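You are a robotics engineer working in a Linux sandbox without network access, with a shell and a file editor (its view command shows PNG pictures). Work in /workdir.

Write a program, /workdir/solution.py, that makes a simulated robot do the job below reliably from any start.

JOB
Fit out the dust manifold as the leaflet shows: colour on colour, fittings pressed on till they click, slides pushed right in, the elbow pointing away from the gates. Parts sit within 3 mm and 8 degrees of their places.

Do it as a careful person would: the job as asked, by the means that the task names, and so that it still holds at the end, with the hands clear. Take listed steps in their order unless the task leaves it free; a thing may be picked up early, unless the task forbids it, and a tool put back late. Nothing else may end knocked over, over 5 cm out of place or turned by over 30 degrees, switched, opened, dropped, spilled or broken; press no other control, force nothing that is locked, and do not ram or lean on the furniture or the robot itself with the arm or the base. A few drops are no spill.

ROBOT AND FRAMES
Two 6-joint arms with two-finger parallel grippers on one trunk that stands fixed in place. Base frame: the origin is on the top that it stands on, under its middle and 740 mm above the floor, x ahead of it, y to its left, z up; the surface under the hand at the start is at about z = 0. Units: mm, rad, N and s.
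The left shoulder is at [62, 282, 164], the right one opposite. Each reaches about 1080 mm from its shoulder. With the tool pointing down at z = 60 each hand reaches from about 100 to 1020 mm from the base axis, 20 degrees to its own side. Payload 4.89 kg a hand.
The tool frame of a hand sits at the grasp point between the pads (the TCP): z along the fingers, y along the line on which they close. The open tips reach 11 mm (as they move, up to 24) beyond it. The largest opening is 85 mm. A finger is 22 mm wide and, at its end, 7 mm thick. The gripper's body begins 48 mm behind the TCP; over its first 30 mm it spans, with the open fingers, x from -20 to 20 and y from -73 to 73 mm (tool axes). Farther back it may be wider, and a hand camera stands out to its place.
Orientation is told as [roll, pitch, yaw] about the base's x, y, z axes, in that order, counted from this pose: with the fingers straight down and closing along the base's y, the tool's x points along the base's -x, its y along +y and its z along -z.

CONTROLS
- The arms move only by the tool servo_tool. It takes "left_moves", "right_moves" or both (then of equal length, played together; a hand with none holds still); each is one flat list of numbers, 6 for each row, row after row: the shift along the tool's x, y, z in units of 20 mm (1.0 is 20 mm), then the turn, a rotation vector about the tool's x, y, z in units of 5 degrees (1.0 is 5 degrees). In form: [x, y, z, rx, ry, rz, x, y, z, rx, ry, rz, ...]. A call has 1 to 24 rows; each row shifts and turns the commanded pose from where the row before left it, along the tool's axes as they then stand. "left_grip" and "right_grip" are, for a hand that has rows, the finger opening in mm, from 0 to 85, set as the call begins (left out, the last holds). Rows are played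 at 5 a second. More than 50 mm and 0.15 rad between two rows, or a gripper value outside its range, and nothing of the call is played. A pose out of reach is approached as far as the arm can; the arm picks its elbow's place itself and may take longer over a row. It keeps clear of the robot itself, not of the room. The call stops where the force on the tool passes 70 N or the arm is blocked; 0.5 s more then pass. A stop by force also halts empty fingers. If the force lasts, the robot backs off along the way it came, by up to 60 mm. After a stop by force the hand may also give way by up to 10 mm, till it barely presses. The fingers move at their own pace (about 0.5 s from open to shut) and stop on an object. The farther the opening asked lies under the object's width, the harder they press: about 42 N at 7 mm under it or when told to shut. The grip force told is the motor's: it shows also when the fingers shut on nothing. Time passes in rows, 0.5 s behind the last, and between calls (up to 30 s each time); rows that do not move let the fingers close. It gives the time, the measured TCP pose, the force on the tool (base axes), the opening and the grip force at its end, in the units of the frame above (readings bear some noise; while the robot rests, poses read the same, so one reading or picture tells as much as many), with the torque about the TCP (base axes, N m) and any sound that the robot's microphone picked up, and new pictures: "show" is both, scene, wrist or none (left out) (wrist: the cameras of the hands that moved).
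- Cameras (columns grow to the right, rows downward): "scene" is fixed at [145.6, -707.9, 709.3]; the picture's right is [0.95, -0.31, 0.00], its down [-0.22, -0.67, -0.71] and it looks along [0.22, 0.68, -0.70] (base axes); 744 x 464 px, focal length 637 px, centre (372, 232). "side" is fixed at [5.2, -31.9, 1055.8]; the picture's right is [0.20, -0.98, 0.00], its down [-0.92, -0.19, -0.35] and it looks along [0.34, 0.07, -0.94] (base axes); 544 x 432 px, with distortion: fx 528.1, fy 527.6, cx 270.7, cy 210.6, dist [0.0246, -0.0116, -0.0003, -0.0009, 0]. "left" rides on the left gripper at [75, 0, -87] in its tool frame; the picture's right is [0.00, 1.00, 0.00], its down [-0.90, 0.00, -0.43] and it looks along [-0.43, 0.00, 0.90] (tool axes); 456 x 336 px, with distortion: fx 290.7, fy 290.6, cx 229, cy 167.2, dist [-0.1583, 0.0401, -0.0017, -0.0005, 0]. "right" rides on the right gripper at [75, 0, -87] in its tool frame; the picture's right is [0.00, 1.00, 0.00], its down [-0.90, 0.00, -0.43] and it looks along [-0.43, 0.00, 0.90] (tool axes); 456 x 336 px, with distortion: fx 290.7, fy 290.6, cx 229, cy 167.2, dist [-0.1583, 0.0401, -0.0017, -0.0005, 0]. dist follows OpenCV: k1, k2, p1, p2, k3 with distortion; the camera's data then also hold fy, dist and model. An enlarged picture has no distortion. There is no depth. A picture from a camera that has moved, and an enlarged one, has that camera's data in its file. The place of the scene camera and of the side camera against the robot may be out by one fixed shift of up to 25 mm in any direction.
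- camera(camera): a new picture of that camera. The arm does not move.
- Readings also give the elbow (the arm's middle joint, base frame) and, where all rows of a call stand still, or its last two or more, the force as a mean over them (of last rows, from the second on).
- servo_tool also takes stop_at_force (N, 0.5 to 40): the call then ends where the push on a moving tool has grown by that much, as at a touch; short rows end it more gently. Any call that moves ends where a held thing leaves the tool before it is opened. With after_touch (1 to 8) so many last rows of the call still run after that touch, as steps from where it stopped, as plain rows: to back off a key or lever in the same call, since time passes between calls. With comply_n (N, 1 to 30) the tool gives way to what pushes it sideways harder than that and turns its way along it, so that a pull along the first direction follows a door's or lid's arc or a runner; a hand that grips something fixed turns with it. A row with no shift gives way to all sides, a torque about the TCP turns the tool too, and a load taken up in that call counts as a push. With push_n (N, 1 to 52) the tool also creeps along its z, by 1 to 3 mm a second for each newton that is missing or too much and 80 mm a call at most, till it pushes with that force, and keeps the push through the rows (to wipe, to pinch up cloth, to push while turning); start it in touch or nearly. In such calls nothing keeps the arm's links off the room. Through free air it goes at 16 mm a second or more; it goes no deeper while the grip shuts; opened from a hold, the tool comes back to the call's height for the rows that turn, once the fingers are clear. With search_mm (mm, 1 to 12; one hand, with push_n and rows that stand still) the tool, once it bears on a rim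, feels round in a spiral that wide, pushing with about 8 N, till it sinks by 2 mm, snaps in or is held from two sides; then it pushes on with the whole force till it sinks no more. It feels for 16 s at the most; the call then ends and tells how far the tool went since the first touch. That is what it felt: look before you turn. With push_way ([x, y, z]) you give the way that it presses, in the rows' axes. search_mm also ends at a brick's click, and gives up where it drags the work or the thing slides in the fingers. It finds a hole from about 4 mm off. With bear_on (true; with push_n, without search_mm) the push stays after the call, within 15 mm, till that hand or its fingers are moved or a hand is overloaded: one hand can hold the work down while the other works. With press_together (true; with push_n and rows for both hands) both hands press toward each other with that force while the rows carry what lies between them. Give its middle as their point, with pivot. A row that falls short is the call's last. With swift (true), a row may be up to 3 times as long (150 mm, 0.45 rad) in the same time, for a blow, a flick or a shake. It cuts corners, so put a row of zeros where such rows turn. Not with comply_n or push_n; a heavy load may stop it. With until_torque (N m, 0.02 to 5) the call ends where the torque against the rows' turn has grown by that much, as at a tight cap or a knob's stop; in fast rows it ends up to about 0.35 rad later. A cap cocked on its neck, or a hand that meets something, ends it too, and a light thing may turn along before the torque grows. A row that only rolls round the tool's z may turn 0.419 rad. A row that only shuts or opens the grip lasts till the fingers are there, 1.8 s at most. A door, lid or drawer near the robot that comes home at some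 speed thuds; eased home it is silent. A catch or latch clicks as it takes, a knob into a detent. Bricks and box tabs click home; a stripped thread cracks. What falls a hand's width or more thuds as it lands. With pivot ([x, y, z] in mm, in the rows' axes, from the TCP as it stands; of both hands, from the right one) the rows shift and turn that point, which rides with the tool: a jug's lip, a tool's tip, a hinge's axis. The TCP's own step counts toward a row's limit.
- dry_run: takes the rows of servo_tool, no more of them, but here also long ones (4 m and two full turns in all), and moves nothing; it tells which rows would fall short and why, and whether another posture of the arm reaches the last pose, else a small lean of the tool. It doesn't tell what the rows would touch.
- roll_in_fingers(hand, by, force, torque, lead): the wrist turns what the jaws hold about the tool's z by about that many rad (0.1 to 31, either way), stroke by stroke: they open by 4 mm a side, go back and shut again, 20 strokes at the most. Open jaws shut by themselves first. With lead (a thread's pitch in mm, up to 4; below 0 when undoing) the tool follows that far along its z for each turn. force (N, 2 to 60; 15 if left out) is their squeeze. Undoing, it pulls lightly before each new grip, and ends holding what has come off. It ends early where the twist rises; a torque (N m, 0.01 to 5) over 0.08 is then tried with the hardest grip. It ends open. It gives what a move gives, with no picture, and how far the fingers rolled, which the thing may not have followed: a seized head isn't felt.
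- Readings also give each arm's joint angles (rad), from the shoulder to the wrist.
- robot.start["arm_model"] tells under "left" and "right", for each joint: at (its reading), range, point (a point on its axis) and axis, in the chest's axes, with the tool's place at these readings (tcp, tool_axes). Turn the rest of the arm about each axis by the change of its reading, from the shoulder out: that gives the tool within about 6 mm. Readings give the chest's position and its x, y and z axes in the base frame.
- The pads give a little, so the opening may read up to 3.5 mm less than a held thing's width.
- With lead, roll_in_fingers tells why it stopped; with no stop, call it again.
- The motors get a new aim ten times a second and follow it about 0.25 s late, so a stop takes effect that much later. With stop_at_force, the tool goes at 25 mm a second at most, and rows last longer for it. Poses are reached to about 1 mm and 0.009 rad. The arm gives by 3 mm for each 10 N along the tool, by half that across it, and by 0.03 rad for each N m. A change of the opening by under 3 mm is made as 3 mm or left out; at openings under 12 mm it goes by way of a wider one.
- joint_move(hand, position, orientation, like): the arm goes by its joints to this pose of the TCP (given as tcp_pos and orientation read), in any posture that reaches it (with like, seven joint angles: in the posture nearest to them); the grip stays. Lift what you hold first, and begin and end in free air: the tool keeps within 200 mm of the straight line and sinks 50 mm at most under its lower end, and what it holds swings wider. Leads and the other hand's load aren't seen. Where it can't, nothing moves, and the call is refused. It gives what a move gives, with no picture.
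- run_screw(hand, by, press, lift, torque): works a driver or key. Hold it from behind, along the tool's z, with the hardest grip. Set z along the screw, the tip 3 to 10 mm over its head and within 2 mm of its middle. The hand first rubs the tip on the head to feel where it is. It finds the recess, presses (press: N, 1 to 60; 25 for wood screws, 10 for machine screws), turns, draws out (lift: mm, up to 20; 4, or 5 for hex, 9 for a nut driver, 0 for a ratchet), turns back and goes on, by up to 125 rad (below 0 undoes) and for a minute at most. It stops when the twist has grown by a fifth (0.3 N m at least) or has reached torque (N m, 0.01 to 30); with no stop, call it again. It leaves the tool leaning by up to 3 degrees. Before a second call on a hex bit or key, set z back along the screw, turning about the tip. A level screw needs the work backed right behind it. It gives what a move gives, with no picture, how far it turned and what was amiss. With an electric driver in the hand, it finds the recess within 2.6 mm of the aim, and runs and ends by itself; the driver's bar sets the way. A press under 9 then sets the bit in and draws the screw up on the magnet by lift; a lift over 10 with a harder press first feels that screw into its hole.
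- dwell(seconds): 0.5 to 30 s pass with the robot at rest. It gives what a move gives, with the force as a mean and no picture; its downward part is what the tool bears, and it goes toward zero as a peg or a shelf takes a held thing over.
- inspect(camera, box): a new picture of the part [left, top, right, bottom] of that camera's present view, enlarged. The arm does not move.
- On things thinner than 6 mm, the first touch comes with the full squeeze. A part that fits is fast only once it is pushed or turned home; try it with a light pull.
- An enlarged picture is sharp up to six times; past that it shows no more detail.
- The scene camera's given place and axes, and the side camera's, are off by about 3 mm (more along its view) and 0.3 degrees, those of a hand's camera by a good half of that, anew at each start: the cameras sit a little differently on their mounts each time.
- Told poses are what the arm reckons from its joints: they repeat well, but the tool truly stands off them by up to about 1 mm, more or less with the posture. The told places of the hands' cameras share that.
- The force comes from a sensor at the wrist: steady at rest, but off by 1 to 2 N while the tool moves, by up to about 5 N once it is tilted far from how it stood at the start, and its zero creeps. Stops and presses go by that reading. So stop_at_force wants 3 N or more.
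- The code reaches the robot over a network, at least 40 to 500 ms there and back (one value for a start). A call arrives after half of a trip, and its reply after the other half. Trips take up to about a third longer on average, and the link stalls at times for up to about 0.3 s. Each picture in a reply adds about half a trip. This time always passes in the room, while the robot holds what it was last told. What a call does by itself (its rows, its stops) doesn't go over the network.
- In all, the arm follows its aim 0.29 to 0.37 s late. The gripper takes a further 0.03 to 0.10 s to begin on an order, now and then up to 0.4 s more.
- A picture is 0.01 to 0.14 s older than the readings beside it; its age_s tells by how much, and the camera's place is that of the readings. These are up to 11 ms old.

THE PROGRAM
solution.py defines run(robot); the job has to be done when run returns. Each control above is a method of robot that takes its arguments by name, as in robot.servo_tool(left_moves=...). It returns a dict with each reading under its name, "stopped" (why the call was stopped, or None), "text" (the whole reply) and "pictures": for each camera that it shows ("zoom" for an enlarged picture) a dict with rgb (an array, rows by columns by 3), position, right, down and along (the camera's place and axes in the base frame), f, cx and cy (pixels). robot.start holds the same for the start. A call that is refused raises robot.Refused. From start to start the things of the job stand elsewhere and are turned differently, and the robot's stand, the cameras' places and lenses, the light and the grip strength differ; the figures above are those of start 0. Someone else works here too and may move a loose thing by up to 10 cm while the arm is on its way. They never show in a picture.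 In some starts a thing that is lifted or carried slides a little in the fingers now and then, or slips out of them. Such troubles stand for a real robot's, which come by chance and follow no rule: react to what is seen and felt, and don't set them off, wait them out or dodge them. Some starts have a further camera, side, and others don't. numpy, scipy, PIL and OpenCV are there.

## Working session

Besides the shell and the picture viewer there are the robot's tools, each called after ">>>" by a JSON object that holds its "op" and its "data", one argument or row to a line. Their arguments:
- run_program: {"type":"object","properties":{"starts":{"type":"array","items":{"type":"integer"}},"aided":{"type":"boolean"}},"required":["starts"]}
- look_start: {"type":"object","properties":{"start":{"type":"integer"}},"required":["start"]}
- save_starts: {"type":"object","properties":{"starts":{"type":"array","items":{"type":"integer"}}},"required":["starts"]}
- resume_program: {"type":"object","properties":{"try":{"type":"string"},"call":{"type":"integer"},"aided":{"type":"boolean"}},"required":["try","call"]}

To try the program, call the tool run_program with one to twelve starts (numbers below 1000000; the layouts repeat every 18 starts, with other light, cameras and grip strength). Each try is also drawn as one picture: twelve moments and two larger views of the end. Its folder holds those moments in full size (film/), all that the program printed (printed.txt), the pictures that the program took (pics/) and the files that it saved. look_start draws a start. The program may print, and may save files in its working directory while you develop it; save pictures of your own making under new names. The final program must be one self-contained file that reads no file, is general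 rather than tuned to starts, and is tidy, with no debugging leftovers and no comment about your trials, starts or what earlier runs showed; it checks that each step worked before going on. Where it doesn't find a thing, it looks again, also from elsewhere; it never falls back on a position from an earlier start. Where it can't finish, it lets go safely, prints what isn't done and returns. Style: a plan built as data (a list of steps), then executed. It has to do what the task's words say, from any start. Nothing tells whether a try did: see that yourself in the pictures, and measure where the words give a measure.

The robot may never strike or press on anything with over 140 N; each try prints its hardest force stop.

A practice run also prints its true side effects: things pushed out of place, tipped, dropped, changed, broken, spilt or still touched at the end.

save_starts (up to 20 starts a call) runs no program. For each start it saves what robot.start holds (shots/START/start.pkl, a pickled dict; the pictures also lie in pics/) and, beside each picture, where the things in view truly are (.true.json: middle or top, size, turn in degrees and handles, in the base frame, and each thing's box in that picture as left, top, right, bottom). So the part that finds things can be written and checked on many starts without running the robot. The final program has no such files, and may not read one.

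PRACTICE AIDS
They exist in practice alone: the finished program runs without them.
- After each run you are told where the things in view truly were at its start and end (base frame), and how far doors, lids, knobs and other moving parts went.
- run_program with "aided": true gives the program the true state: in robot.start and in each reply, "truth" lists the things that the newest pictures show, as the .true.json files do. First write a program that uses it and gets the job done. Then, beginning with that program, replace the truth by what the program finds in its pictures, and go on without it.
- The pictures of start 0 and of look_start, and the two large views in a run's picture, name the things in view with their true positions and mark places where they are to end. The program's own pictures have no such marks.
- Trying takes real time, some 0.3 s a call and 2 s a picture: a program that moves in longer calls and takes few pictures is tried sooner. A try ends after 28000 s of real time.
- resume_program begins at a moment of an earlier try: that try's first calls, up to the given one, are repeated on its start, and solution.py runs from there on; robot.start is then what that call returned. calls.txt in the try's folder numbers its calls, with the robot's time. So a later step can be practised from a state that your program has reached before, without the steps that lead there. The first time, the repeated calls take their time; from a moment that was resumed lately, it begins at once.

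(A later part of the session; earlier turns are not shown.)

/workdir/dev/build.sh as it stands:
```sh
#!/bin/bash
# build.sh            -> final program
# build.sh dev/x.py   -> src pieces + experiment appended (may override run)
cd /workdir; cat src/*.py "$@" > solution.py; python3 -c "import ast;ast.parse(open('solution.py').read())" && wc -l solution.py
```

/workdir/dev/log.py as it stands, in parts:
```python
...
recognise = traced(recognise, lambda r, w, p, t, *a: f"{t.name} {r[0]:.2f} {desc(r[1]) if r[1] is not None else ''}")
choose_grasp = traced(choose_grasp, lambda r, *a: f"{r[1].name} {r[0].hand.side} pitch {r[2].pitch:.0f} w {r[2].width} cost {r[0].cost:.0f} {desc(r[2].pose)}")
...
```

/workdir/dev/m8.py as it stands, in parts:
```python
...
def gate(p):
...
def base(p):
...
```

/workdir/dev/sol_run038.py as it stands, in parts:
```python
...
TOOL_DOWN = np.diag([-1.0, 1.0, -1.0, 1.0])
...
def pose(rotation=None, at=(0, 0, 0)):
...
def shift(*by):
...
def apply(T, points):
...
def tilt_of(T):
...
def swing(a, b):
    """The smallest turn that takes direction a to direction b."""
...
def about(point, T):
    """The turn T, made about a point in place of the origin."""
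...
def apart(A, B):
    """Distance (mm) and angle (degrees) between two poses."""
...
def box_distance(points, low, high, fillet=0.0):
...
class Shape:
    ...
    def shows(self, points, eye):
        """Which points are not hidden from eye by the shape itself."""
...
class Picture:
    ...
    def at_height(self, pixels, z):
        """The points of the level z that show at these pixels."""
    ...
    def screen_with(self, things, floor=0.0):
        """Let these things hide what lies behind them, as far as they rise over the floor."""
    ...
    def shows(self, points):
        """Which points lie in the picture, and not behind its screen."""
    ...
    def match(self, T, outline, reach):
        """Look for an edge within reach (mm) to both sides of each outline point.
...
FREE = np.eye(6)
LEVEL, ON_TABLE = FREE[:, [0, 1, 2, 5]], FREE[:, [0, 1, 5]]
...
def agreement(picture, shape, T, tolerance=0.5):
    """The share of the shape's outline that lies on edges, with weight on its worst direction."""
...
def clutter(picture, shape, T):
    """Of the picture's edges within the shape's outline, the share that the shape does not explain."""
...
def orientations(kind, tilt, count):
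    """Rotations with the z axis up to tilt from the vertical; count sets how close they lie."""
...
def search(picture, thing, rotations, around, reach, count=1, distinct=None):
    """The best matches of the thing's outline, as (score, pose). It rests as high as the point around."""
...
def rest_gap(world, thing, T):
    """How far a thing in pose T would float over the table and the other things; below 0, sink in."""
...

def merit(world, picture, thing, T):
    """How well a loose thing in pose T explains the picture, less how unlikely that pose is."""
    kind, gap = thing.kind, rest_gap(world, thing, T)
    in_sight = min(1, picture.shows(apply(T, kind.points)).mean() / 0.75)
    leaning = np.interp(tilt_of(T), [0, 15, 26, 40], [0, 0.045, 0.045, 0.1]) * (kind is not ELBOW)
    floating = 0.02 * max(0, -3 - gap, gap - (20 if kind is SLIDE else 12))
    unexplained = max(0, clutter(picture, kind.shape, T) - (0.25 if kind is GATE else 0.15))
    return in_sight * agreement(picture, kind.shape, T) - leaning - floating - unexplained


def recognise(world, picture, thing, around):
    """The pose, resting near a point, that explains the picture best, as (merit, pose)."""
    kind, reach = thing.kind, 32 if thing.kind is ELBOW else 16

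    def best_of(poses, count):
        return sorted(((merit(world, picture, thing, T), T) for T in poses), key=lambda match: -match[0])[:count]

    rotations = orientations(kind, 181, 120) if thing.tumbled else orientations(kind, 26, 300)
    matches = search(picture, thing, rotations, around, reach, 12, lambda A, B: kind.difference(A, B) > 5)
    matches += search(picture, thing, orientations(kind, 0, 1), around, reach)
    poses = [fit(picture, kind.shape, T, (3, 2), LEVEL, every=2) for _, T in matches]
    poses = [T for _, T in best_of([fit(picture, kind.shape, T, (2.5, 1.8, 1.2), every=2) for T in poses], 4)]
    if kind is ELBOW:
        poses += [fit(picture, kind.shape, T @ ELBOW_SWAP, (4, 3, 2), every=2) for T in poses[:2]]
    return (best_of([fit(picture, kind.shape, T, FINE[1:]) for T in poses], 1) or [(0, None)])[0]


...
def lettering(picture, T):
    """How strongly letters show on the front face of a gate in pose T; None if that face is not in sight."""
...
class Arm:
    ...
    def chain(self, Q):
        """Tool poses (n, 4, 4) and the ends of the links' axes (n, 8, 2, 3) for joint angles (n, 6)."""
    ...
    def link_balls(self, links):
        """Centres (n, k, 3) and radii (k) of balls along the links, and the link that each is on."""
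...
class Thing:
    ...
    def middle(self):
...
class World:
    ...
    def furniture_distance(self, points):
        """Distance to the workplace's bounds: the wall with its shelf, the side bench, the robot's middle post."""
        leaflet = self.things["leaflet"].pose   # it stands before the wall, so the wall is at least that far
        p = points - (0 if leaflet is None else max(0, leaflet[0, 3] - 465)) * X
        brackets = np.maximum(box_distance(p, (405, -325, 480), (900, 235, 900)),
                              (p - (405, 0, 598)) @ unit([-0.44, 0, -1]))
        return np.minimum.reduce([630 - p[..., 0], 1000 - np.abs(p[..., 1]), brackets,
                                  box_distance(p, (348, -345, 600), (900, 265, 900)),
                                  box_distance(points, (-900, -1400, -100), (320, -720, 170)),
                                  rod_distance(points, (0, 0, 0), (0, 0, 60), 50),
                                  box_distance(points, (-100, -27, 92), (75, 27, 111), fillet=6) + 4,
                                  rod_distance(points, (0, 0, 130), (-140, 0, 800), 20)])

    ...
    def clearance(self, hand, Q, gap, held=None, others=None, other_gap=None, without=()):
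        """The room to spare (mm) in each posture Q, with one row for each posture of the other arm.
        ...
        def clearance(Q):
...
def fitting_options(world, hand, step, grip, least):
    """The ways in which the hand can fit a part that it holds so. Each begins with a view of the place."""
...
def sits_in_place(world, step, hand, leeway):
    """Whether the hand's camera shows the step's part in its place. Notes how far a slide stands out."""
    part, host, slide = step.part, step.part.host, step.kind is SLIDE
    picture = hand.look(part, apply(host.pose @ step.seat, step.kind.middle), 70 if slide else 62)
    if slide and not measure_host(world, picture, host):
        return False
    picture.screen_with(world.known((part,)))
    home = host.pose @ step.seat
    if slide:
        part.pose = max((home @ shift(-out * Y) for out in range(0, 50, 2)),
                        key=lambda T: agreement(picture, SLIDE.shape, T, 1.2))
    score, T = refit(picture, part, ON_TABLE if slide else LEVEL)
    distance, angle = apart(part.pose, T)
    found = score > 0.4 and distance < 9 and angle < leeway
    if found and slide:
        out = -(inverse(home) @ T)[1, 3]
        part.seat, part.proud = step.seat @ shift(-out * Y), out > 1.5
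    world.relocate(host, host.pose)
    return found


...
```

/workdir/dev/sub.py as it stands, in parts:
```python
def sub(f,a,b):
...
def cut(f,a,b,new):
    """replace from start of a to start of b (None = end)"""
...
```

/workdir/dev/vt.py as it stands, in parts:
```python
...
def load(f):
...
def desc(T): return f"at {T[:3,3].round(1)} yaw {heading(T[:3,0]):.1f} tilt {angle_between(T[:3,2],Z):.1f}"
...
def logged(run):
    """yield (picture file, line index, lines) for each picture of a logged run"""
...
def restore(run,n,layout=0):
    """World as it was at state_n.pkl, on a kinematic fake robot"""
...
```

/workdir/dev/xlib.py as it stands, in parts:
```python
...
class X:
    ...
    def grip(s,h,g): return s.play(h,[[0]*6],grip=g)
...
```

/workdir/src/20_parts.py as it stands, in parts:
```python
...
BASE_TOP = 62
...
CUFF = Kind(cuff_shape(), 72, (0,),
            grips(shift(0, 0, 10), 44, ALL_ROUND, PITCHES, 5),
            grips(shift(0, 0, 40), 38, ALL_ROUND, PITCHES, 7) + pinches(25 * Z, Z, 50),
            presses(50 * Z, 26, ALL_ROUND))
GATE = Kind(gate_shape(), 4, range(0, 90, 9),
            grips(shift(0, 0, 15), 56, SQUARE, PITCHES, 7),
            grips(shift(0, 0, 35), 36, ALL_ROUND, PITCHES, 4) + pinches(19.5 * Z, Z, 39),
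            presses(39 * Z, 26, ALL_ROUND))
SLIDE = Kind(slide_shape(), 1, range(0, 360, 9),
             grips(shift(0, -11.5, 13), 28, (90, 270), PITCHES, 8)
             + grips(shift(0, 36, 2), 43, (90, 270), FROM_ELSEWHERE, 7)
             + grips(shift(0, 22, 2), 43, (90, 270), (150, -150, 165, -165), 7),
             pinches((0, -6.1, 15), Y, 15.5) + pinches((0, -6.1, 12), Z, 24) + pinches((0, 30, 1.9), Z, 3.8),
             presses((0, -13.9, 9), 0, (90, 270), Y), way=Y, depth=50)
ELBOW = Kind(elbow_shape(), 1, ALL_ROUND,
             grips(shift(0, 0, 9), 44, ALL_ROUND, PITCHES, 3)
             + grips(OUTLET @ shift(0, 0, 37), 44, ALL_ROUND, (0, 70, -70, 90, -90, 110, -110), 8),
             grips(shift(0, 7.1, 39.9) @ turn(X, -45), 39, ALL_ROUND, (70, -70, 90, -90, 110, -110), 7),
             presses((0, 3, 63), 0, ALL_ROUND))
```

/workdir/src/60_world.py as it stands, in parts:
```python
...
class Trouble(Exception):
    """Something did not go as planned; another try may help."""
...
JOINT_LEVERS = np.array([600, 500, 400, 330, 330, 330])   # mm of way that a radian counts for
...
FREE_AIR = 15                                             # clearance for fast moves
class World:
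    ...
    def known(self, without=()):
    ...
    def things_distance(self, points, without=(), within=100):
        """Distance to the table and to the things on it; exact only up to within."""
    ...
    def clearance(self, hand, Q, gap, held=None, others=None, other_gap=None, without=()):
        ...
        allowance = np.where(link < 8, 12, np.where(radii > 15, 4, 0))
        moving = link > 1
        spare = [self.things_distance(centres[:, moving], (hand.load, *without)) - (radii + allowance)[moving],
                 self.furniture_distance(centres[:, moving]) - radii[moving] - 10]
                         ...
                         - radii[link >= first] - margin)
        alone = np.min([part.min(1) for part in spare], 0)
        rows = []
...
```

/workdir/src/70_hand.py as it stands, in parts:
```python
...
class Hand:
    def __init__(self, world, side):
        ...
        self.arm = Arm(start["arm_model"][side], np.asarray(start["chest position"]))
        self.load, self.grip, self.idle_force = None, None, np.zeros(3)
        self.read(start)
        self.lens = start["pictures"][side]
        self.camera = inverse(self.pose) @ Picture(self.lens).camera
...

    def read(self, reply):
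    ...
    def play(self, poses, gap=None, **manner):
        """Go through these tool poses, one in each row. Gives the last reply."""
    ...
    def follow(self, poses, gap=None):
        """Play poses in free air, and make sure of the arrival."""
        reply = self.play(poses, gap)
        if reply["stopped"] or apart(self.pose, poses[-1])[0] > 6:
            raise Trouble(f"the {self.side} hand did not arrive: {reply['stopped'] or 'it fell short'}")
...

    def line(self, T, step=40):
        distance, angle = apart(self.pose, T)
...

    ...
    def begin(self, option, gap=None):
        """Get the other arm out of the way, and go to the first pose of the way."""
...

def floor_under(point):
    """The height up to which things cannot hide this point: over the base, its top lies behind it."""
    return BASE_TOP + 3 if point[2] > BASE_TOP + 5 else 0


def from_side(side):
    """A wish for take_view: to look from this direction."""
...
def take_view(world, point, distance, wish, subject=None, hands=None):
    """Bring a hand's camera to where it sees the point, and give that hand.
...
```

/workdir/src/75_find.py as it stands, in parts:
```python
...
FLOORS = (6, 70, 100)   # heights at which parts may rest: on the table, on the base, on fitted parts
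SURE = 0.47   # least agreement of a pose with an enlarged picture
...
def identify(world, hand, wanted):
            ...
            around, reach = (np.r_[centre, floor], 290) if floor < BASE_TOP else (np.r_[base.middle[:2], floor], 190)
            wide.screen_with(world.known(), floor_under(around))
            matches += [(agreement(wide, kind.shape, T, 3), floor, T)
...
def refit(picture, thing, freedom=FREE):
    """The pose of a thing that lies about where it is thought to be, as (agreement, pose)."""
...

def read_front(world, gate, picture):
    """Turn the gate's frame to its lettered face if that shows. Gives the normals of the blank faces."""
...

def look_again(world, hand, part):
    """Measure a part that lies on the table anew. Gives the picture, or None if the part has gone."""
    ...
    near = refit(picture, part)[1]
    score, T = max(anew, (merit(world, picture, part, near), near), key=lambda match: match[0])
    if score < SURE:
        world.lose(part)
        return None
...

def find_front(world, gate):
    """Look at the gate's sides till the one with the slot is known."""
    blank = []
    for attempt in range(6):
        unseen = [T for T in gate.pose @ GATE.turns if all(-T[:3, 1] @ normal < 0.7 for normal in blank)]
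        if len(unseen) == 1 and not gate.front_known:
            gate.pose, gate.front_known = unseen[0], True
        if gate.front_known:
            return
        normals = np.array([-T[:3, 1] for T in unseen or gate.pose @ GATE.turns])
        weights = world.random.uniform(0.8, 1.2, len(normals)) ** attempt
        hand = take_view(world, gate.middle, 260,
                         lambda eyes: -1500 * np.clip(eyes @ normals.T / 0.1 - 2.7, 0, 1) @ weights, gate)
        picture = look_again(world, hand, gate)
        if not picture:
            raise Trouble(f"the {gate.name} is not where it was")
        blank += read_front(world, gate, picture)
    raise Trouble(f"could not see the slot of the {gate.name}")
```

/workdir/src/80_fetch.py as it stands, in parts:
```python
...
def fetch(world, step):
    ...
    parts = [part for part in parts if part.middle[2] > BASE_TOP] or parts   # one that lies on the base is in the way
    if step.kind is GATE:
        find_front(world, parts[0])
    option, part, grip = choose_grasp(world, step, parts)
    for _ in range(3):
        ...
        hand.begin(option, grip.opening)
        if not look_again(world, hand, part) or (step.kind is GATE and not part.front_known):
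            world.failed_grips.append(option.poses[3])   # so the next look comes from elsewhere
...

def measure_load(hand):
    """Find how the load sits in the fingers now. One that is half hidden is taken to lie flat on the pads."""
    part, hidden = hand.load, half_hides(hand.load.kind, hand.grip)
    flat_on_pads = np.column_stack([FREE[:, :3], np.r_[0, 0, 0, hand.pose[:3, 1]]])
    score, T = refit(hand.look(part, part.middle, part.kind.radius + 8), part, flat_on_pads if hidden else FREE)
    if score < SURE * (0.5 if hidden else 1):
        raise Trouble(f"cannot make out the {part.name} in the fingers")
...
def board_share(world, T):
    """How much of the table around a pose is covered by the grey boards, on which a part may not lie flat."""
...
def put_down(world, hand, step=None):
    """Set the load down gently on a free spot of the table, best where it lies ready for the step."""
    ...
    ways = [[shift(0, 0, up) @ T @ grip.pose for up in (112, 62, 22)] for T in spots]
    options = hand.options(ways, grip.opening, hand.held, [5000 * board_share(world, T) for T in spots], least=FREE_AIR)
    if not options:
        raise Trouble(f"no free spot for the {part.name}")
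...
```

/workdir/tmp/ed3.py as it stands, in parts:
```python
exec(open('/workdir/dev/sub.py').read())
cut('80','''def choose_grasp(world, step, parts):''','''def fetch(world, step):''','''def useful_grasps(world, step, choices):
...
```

View /workdir/tmp/a.png

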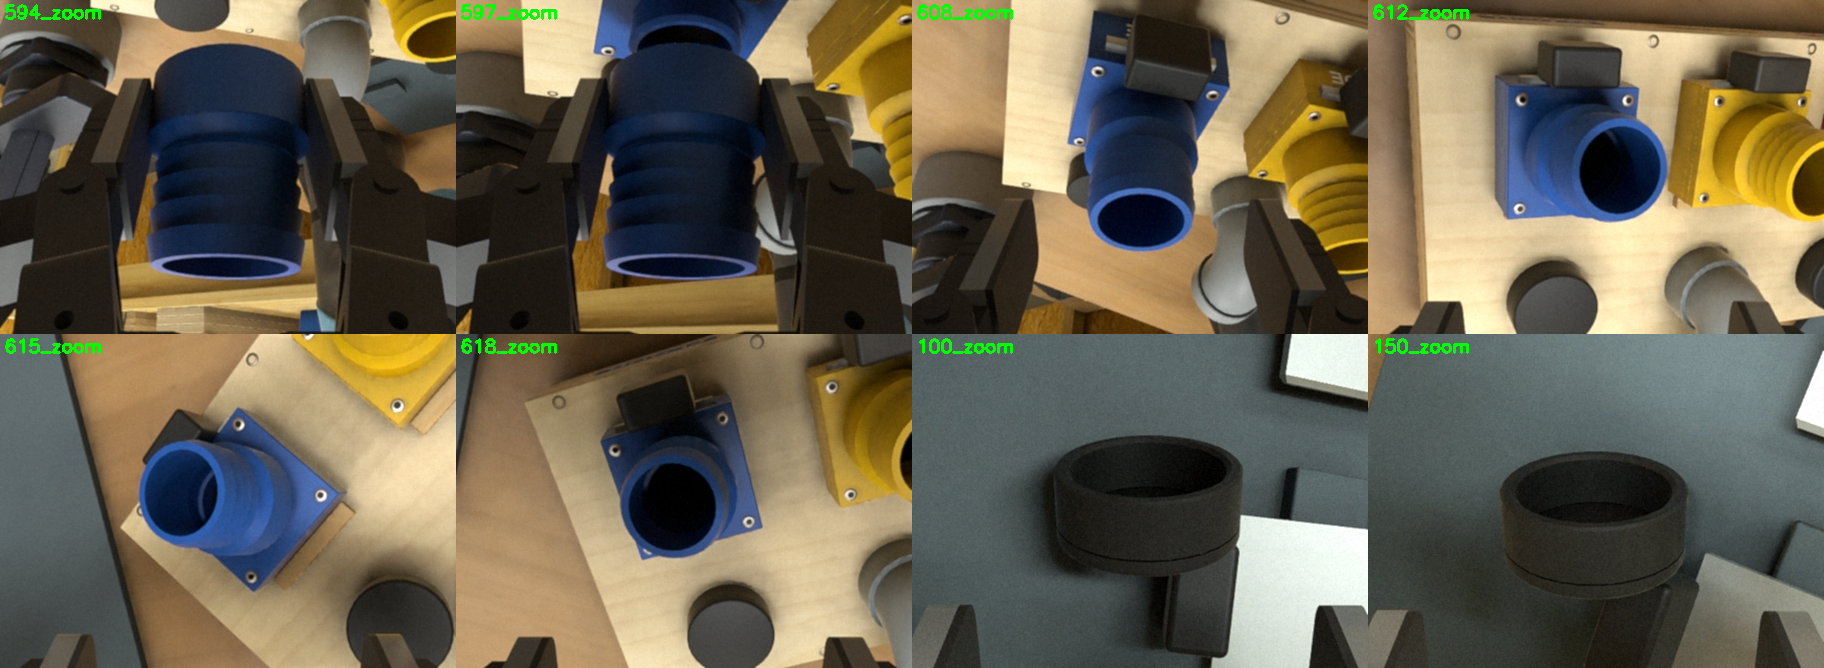

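```bash
cd /workdir && cp -r src dev/src_run042 && cat dev/sub.py && python3 - <<'E'
exec(open('/workdir/dev/sub.py').read())
# --- evidence / merit
cut('40','def merit(','def recognise(','''def evidence(picture, kind, T):
    """How well a thing in pose T explains the picture."""
    in_sight = min(1, picture.shows(apply(T, kind.points)).mean() / 0.75)
    unexplained = max(0, clutter(picture, kind.shape, T) - (0.25 if kind is GATE else 0.15))
    return in_sight * agreement(picture, kind.shape, T) - unexplained


def merit(world, picture, thing, T):
    """The evidence for a loose thing in pose T, less how unlikely that pose is. Its neighbours may have moved."""
    kind, gap = thing.kind, rest_gap(world, thing, T)
    loose = [other for other in world.known((world.base,)) if other is thing or not other.host]
    sunk = max(-world.things_distance(apply(T, kind.points), loose).min(), min(-gap, 8))
    leaning = np.interp(tilt_of(T), [0, 15, 26, 40], [0, 0.045, 0.045, 0.1]) * (kind is not ELBOW)
    return evidence(picture, kind, T) - leaning - 0.02 * max(0, sunk - 3, gap - (20 if kind is SLIDE else 12))


''')
sub('75','''    score, T = max(anew, (merit(world, picture, part, near), near), key=lambda match: match[0])
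    if score < SURE:
''','''    _, T = max((merit(world, picture, part, near), near), anew, key=lambda match: match[0])
    if T is None or evidence(picture, part.kind, T) < SURE:
''')
# --- floors
cut('70','def floor_under(','def from_side(','''def floor_under(point):
    """The height up to which things cannot hide this point: the base or gate that it is over lies behind it."""
    return max([0] + [top for top in (BASE_TOP + 3, BASE_TOP + 42) if point[2] > top + 2])


''')
sub('75','wide.screen_with(world.known(), floor_under(around))','wide.screen_with(world.known(), floor_under(around + 10 * Z))')
# --- slot
cut('75','def read_front(','def look_again(','''def in_plain_sight(world, gate, T, eyes):
    """From which of these points no other thing hides the letters of a gate in pose T."""
    ends = apply(T, [(-17, -28, 6.5), (17, -28, 6.5)])[:, None, None]
    lines = ends + np.linspace(0.05, 0.4, 15)[:, None, None] * (eyes - ends)
    return world.things_distance(lines, (gate,)).min((0, 1)) > 1


def read_front(world, gate, picture):
    """Turn the gate's frame to its lettered face if that shows. Gives the normals of the blank faces."""
    blank = []
    for T in gate.pose @ GATE.turns:
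        ripple = lettering(picture, T)
        if ripple is not None and in_plain_sight(world, gate, T, picture.eye).all():
            if ripple > 0.07:
                gate.pose, gate.front_known = T, True
            elif ripple < 0.035:
                blank.append(-T[:3, 1])
    return blank


''')
s=open('/workdir/src/75_find.py').read()
s=s[:s.index('def find_front(')]+'''def find_front(world, gate):
    """Look at the gate's sides till the one with the slot is known. Tells whether that worked."""
    blank = []

    def unseen():
        return [T for T in gate.pose @ GATE.turns if all(-T[:3, 1] @ normal < 0.7 for normal in blank)]

    def wish(eyes):
        return -1500 * sum(world.random.uniform(0.8, 1.2) ** attempt * np.clip(-eyes @ T[:3, 1] / 0.1 - 2.7, 0, 1)
                           * in_plain_sight(world, gate, T, gate.middle + 240 * eyes)
                           for T in unseen() or gate.pose @ GATE.turns)

    for attempt in range(6):
        if not gate.front_known:
            picture = look_again(world, take_view(world, gate.middle, 260, wish, gate), gate)
            if not picture:
                raise Trouble(f"the {gate.name} is not where it was")
            blank += read_front(world, gate, picture)
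        if not gate.front_known and len(unseen()) == 1:
            gate.pose, gate.front_known = unseen()[0], True
    return gate.front_known
'''
open('/workdir/src/75_find.py','w').write(s)
sub('80','''    if step.kind is GATE:
        find_front(world, parts[0])
''','''    front_seen = step.kind is GATE and find_front(world, parts[0])
''')
sub('80','or (step.kind is GATE and not part.front_known):','or (front_seen and not part.front_known):')
sub('85','''    measure_load(hand)
    options = fitting_options(world, hand, step, hand.grip, least=0)
''','''    measure_load(hand)
    if step.kind is GATE and not hand.load.front_known:
        put_down(world, hand, step)
        raise Trouble("the slot did not show where the gate lay")
    options = fitting_options(world, hand, step, hand.grip, least=0)
''')
sub('80','''    options = hand.options(ways, grip.opening, hand.held, [5000 * board_share(world, T) for T in spots], least=FREE_AIR)
''','''    room = world.things_distance(np.array([(*T[:2, 3], 100) for T in spots]), (part,))
    extra = 5000 * np.array([board_share(world, T) for T in spots]) - 30 * room
    options = hand.options(ways, grip.opening, hand.held, extra, least=FREE_AIR)
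''')
# --- cocked parts
sub('85','''    score, T = refit(picture, part, ON_TABLE if slide else LEVEL)
    distance, angle = apart(part.pose, T)
    found = score > 0.4 and distance < 9 and angle < leeway
''','''    score, T = refit(picture, part, ON_TABLE if slide else FREE if part.proud else LEVEL)   # till it clicks, it may lean
    distance, angle = apart(part.pose, about(T[:3, 3], swing(T[:3, 2], Z)) @ T)
    found = score > 0.4 and distance < 9 and angle < leeway and tilt_of(T) < 18
''')
# --- blocked
sub('70','''        self.load, self.grip, self.idle_force = None, None, np.zeros(3)
''','''        self.load, self.grip, self.idle_force = None, None, np.zeros(3)
        self.blocked = []   # postures in which the arm met something
''')
sub('70','''        reply = self.play(poses, gap)
        if reply["stopped"] or apart(''','''        way, reply = [self.pose, *poses], self.play(poses, gap)
        if "blocked" in (reply["stopped"] or ""):
            self.back_off(way)
        if reply["stopped"] or apart(''')
sub('70','''    def line(self, T, step=40):''','''    def back_off(self, way):
        """Go back a little on a way that is blocked, and keep clear of this posture from now on."""
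        self.blocked.append(self.joints)
        reached = np.argmin([np.dot(apart(self.pose, T), (1, 6)) for T in way])
        back = way[:max(reached, 1)][::-1][:3]
        self.play(self.line(back[0]) + back[1:])

    def line(self, T, step=40):''')
sub('60','''        alone = np.min(''','''        spare += [0.3 * cdist(np.atleast_2d(Q) * JOINT_LEVERS, [q * JOINT_LEVERS]) - 25 for q in hand.blocked]
        alone = np.min(''')
E
grep -n "def furniture_distance" -A 14 src/60_world.py | head -3; awk 'length>120{print FILENAME": "FNR}' src/*.py
```

```text
def sub(f,a,b):
    f=f if '/' in f else __import__('glob').glob(f'/workdir/src/{f}*')[0]
    s=open(f).read(); assert s.count(a)==1,(f,s.count(a),a); open(f,'w').write(s.replace(a,b))
def cut(f,a,b,new):
    """replace from start of a to start of b (None = end)"""
    f=f if '/' in f else __import__('glob').glob(f'/workdir/src/{f}*')[0]
    s=open(f).read(); i=s.index(a); j=len(s) if b is None else s.index(b,i); open(f,'w').write(s[:i]+new+s[j:])
86:    def furniture_distance(self, points):
87-        """Distance to the workplace's bounds: the wall with its shelf, the side bench, the robot's middle post."""
88-        leaflet = self.things["leaflet"].pose   # it stands before the wall, so the wall is at least that far
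src/85_fit.py: 210
```

```bash
cd /workdir && cat dev/fake.py; python3 - <<'E'
exec(open('/workdir/dev/sub.py').read())
sub('85','''    score, T = refit(picture, part, ON_TABLE if slide else FREE if part.proud else LEVEL)   # till it clicks, it may lean
''','''    score, T = refit(picture, part, ON_TABLE if slide else FREE if part.proud else LEVEL)   # a proud part may lean
''')
E
```

```text
import glob,pickle,sys,os,time,json
exec(''.join(open(f).read() for f in sorted(glob.glob('/workdir/src/*.py'))))
class Fake:
    class Refused(Exception): pass
    def __init__(s,k):
        s.start=pickle.load(open(f'/workdir/shots/{k}/start.pkl','rb')); s.st=dict(s.start); s.t=0; s.trace=[]
        s.arm={h:Arm(s.start['arm_model'][h],np.array(s.start['chest position'])) for h in ('left','right')}
        for a in s.arm.values(): a.low-=0.03; a.high+=0.03
    def servo_tool(s,**k):
        for h in ('left','right'):
            if h+'_moves' in k:
                T=pose(Rotation.from_euler('xyz',s.st[h+'_orientation']).as_matrix(),s.st[h+'_tcp_pos'])@TOOL_DOWN
                rows=np.reshape(k[h+'_moves'],(-1,6)); s.t+=len(rows)*.2+.8
                for r in rows:
                    assert np.linalg.norm(r[:3])*20<=50 and np.radians(np.linalg.norm(r[3:])*5)<=.15,r
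                    T=T@pose(twist(np.radians(r[3:]*5)),r[:3]*20); q=s.arm[h].solve(T)[0]; assert not np.isnan(q).any(); s.trace.append((h,T[:3,3]))
                s.st[h+'_tcp_pos']=T[:3,3]; s.st[h+'_orientation']=Rotation.from_matrix((T@TOOL_DOWN)[:3,:3]).as_euler('xyz'); s.st[h+'_joint angles']=np.insert(q,2,0)
                if h+'_grip' in k: s.st[h+'_finger_gap']=k[h+'_grip']
        return dict(s.st)
if __name__=='__main__':
    for k in (0,4,15,16):
        r=Fake(k); w=World(r,all_things()); draw_back(w)
        for s in [(330,-330),(310,0),(330,280),(120,260),(440,-400),(200,-300)]:
            t=time.time(); h=take_view(w,np.array([*s,20.]),380); print(k,s,h.side,h.pose[:3,3].round(),(h.pose@h.camera)[:3,3].round(),h.joints.round(2),h.other.joints[0].round(2),round(time.time()-t,1),round(r.t))
    print(h.rests[0],h.arm.chain(h.rests)[0][:,:3,3])
```

```bash
cd /workdir && export OMP_NUM_THREADS=1 OPENBLAS_NUM_THREADS=1 && cat > dev/b2.py <<'E'
import sys; sys.path.insert(0,'/workdir/dev')
from vt import *
w,plan=restore('042_start222',632,6); r=w.robot; real=r.servo_tool
def servo(**k):
    h='left' if 'left_moves' in k else 'right'; rows=np.reshape(k[h+'_moves'],(-1,6))
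    for n,row in enumerate(rows):
        out=real(**{**k,h+'_moves':row}); a=r.arm[h]
        c,rad,_=a.link_balls(a.chain(np.delete(out[h+'_joint angles'],2))[1])
        d=(box_distance(c[0],(564,693,-700),(900,1500,900))-rad).min()
        if d<8 and d<servo.d: servo.d=d; print('BLOCKED row',n+1,len(rows),round(d,1)); return out|{'stopped':'the arm was blocked','text':''}
        servo.d=d
    return out|{'stopped':None,'text':''}
servo.d=99; r.servo_tool=servo
for h in w.hands:
    r.st[h.side+'_tcp_pos']=h.pose[:3,3]; r.st[h.side+'_orientation']=Rotation.from_matrix((h.pose@TOOL_DOWN)[:3,:3]).as_euler('xyz'); r.st[h.side+'_joint angles']=np.insert(h.joints,2,0)
step=[s for s in plan if s.name=='red cuff'][0]
for k in range(6):
    o,p,g=choose_grasp(w,step,[w.things['red cuff']]); print(o.hand.side,g.pitch,desc(o.poses[0]))
    try: o.hand.begin(o,g.opening); print('arrived'); break
    except Trouble as e: print(e, o.hand.pose[:3,3].round(), w.clearance(o.hand,o.hand.joints,57))
E
python3 dev/b2.py; python3 - <<'E'
exec(open('/workdir/dev/sub.py').read())
sub('60','''"""Distance to the workplace's bounds: the wall with its shelf, the side bench, the robot's middle post."""''','''"""Distance to the workplace's bounds: the wall with shelf and door, the side bench, the robot's post."""''')
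sub('60','''                                  box_distance(points, (-900, -1400, -100), (320, -720, 170)),
''','''                                  box_distance(p, (550, 615, -100), (900, 1400, 900)),
                                  box_distance(p, (485, 730, 220), (900, 1400, 330)),
                                  box_distance(points, (-900, -1400, -100), (320, -720, 170)),
''')
E
echo with door; python3 dev/b2.py
```

```text
left 29.999999999999993 at [357.7 540.3  55.5] yaw -157.7 tilt 114.3
BLOCKED row 8 9 1.7
the left hand did not arrive: the arm was blocked [380. 596. 128.] [[19.47288308]]
left 29.999999999999993 at [365.1 531.5  55.7] yaw -127.5 tilt 114.4
BLOCKED row 6 10 -0.7
the left hand did not arrive: the arm was blocked [395. 612.  77.] [[26.45311335]]
left 29.999999999999993 at [365.1 531.5  55.7] yaw -127.5 tilt 114.4
BLOCKED row 8 8 -21.1
the left hand did not arrive: the arm was blocked [367. 427.  70.] [[39.68287964]]
left 90.0 at [311.9 482.   99. ] yaw -140.1 tilt 171.8
arrived
with door
left 90.0 at [311.9 482.   99. ] yaw -140.1 tilt 171.8
arrived
```

```bash
cd /workdir && export OMP_NUM_THREADS=1 OPENBLAS_NUM_THREADS=1 && cat > dev/f5.py <<'E'
import sys; sys.path.insert(0,'/workdir/dev')
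from vt import *
w,plan=restore('042_start222',632,6)
print([w.clearance(h,np.array(h.rests),85).round() for h in w.hands])
# cocked cuff
run='042_start218'; P=logged(run)
ns=sorted(int(f.split('state_')[1][:-4]) for f in glob.glob(f'/workdir/runs/{run}/state_*.pkl')); print(ns[-4:])
w,plan=restore(run,ns[-1],2); c=w.things['blue cuff']; g=w.things['blue gate']
for k in (188,190,192,194):
    p=load(P[k-1][0]); c.pose=g.pose@shift(0,0,27); p.screen_with(w.known((c,)))
    s,T=refit(p,c,FREE); print(k,round(s,2),desc(T),np.round(apart(c.pose, about(T[:3, 3], swing(T[:3, 2], Z)) @ T),1))
c.last_pose=c.pose; c.pose=None; c.tumbled=True
for k in (195,196,198):
    wide=load(P[k-1][0]); kind=CUFF; matches=[]
    for floor in FLOORS:
        centre = wide.at_height(wide.size * [0.5, 0.45], 20)[:2]
        around, reach = (np.r_[centre, floor], 290) if floor < BASE_TOP else (np.r_[w.base.middle[:2], floor], 190)
        wide.screen_with(w.known(), floor_under(around+10*Z))
        matches += [(round(agreement(wide, kind.shape, T, 3),2), floor, round(score,2), desc(T)) for score, T in search(wide, c, orientations(kind,181,30), around, reach, 14, kind.far_apart) if score > 0.3 and abs(rest_gap(w, c, T)) < 25]
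    print(k,sorted(matches)[::-1][:3])
for k in (190,192,194):
    p=load(P[k-1][0]); p.screen_with(w.known(),floor_under(np.array([0,0,120])))
    s,T=recognise(w,p,c,np.r_[246,64,100]); print(k,round(s,2),desc(T))
# upside-down gate
run='042_start221'; w,plan=restore(run,294,5); g=w.things['yellow gate']
for k in (238,240,246,249,266,272):
    p=load(glob.glob(f'/workdir/runs/{run}/pics/{k}_*.png')[0]); p.screen_with(w.known((g,)))
    s,T=refit(p,g); print(k,round(s,2),'merit',round(merit(w,p,g,T),2),round(evidence(p,GATE,T),2),[None if lettering(p,U) is None else (round(float(lettering(p,U)),3),in_plain_sight(w,g,U,p.eye)) for U in T@GATE.turns])
E
python3 dev/f5.py
```

```text
[array([[64., 64., 64.]]), array([[63., 55., 63.]])]
[489, 512, 523, 561]
188 0.72 at [244.6  62.7  90.6] yaw 126.2 tilt 10.6 [2.9 0.1]
190 0.61 at [245.9  62.9  91.7] yaw 125.9 tilt 10.7 [3.4 0.2]
192 0.65 at [245.7  61.3  92. ] yaw 126.9 tilt 10.8 [4.1 0.8]
194 0.41 at [244.9  64.1  90.3] yaw 125.3 tilt 9.9 [2.6 0.4]
195 [(np.float64(0.6), 100, np.float32(0.56), 'at [253.9  59.2 114.1] yaw 6.3 tilt 39.9'), (np.float64(0.54), 100, np.float32(0.43), 'at [237.9  85.2 114.1] yaw 6.3 tilt 39.9'), (np.float64(0.51), 100, np.float32(0.31), 'at [288.5  39.8 120.9] yaw 35.1 tilt 76.5')]
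196 [(np.float64(0.63), 100, np.float32(0.61), 'at [241.2  65.  105.6] yaw -0.6 tilt 14.8'), (np.float64(0.31), 100, np.float32(0.34), 'at [243.6  75.5 123.8] yaw 20.8 tilt 95.7')]
198 []
190 0.17 at [251.8  74.7 102.2] yaw -0.7 tilt 2.0
192 0.58 at [245.7  61.3  92.2] yaw -12.3 tilt 10.8
194 0.23 at [246.1  66.  106.7] yaw 8.8 tilt 15.2
238 0.92 merit 0.69 0.89 [None, None, None, None]
240 0.81 merit 0.47 0.67 [(0.08, array([ True])), None, None, None]
246 0.9 merit 0.7 0.9 [(0.065, array([ True])), None, None, (0.009, array([ True]))]
249 0.89 merit 0.65 0.85 [None, None, (0.007, array([ True])), None]
266 0.88 merit 0.68 0.88 [None, None, (0.007, array([ True])), (0.008, array([ True]))]
272 0.85 merit 0.46 0.66 [(0.074, array([ True])), None, None, None]
```

```bash
cd /workdir; dev/build.sh dev/log.py dev/tumble.py
```

```text
2147 solution.py
```

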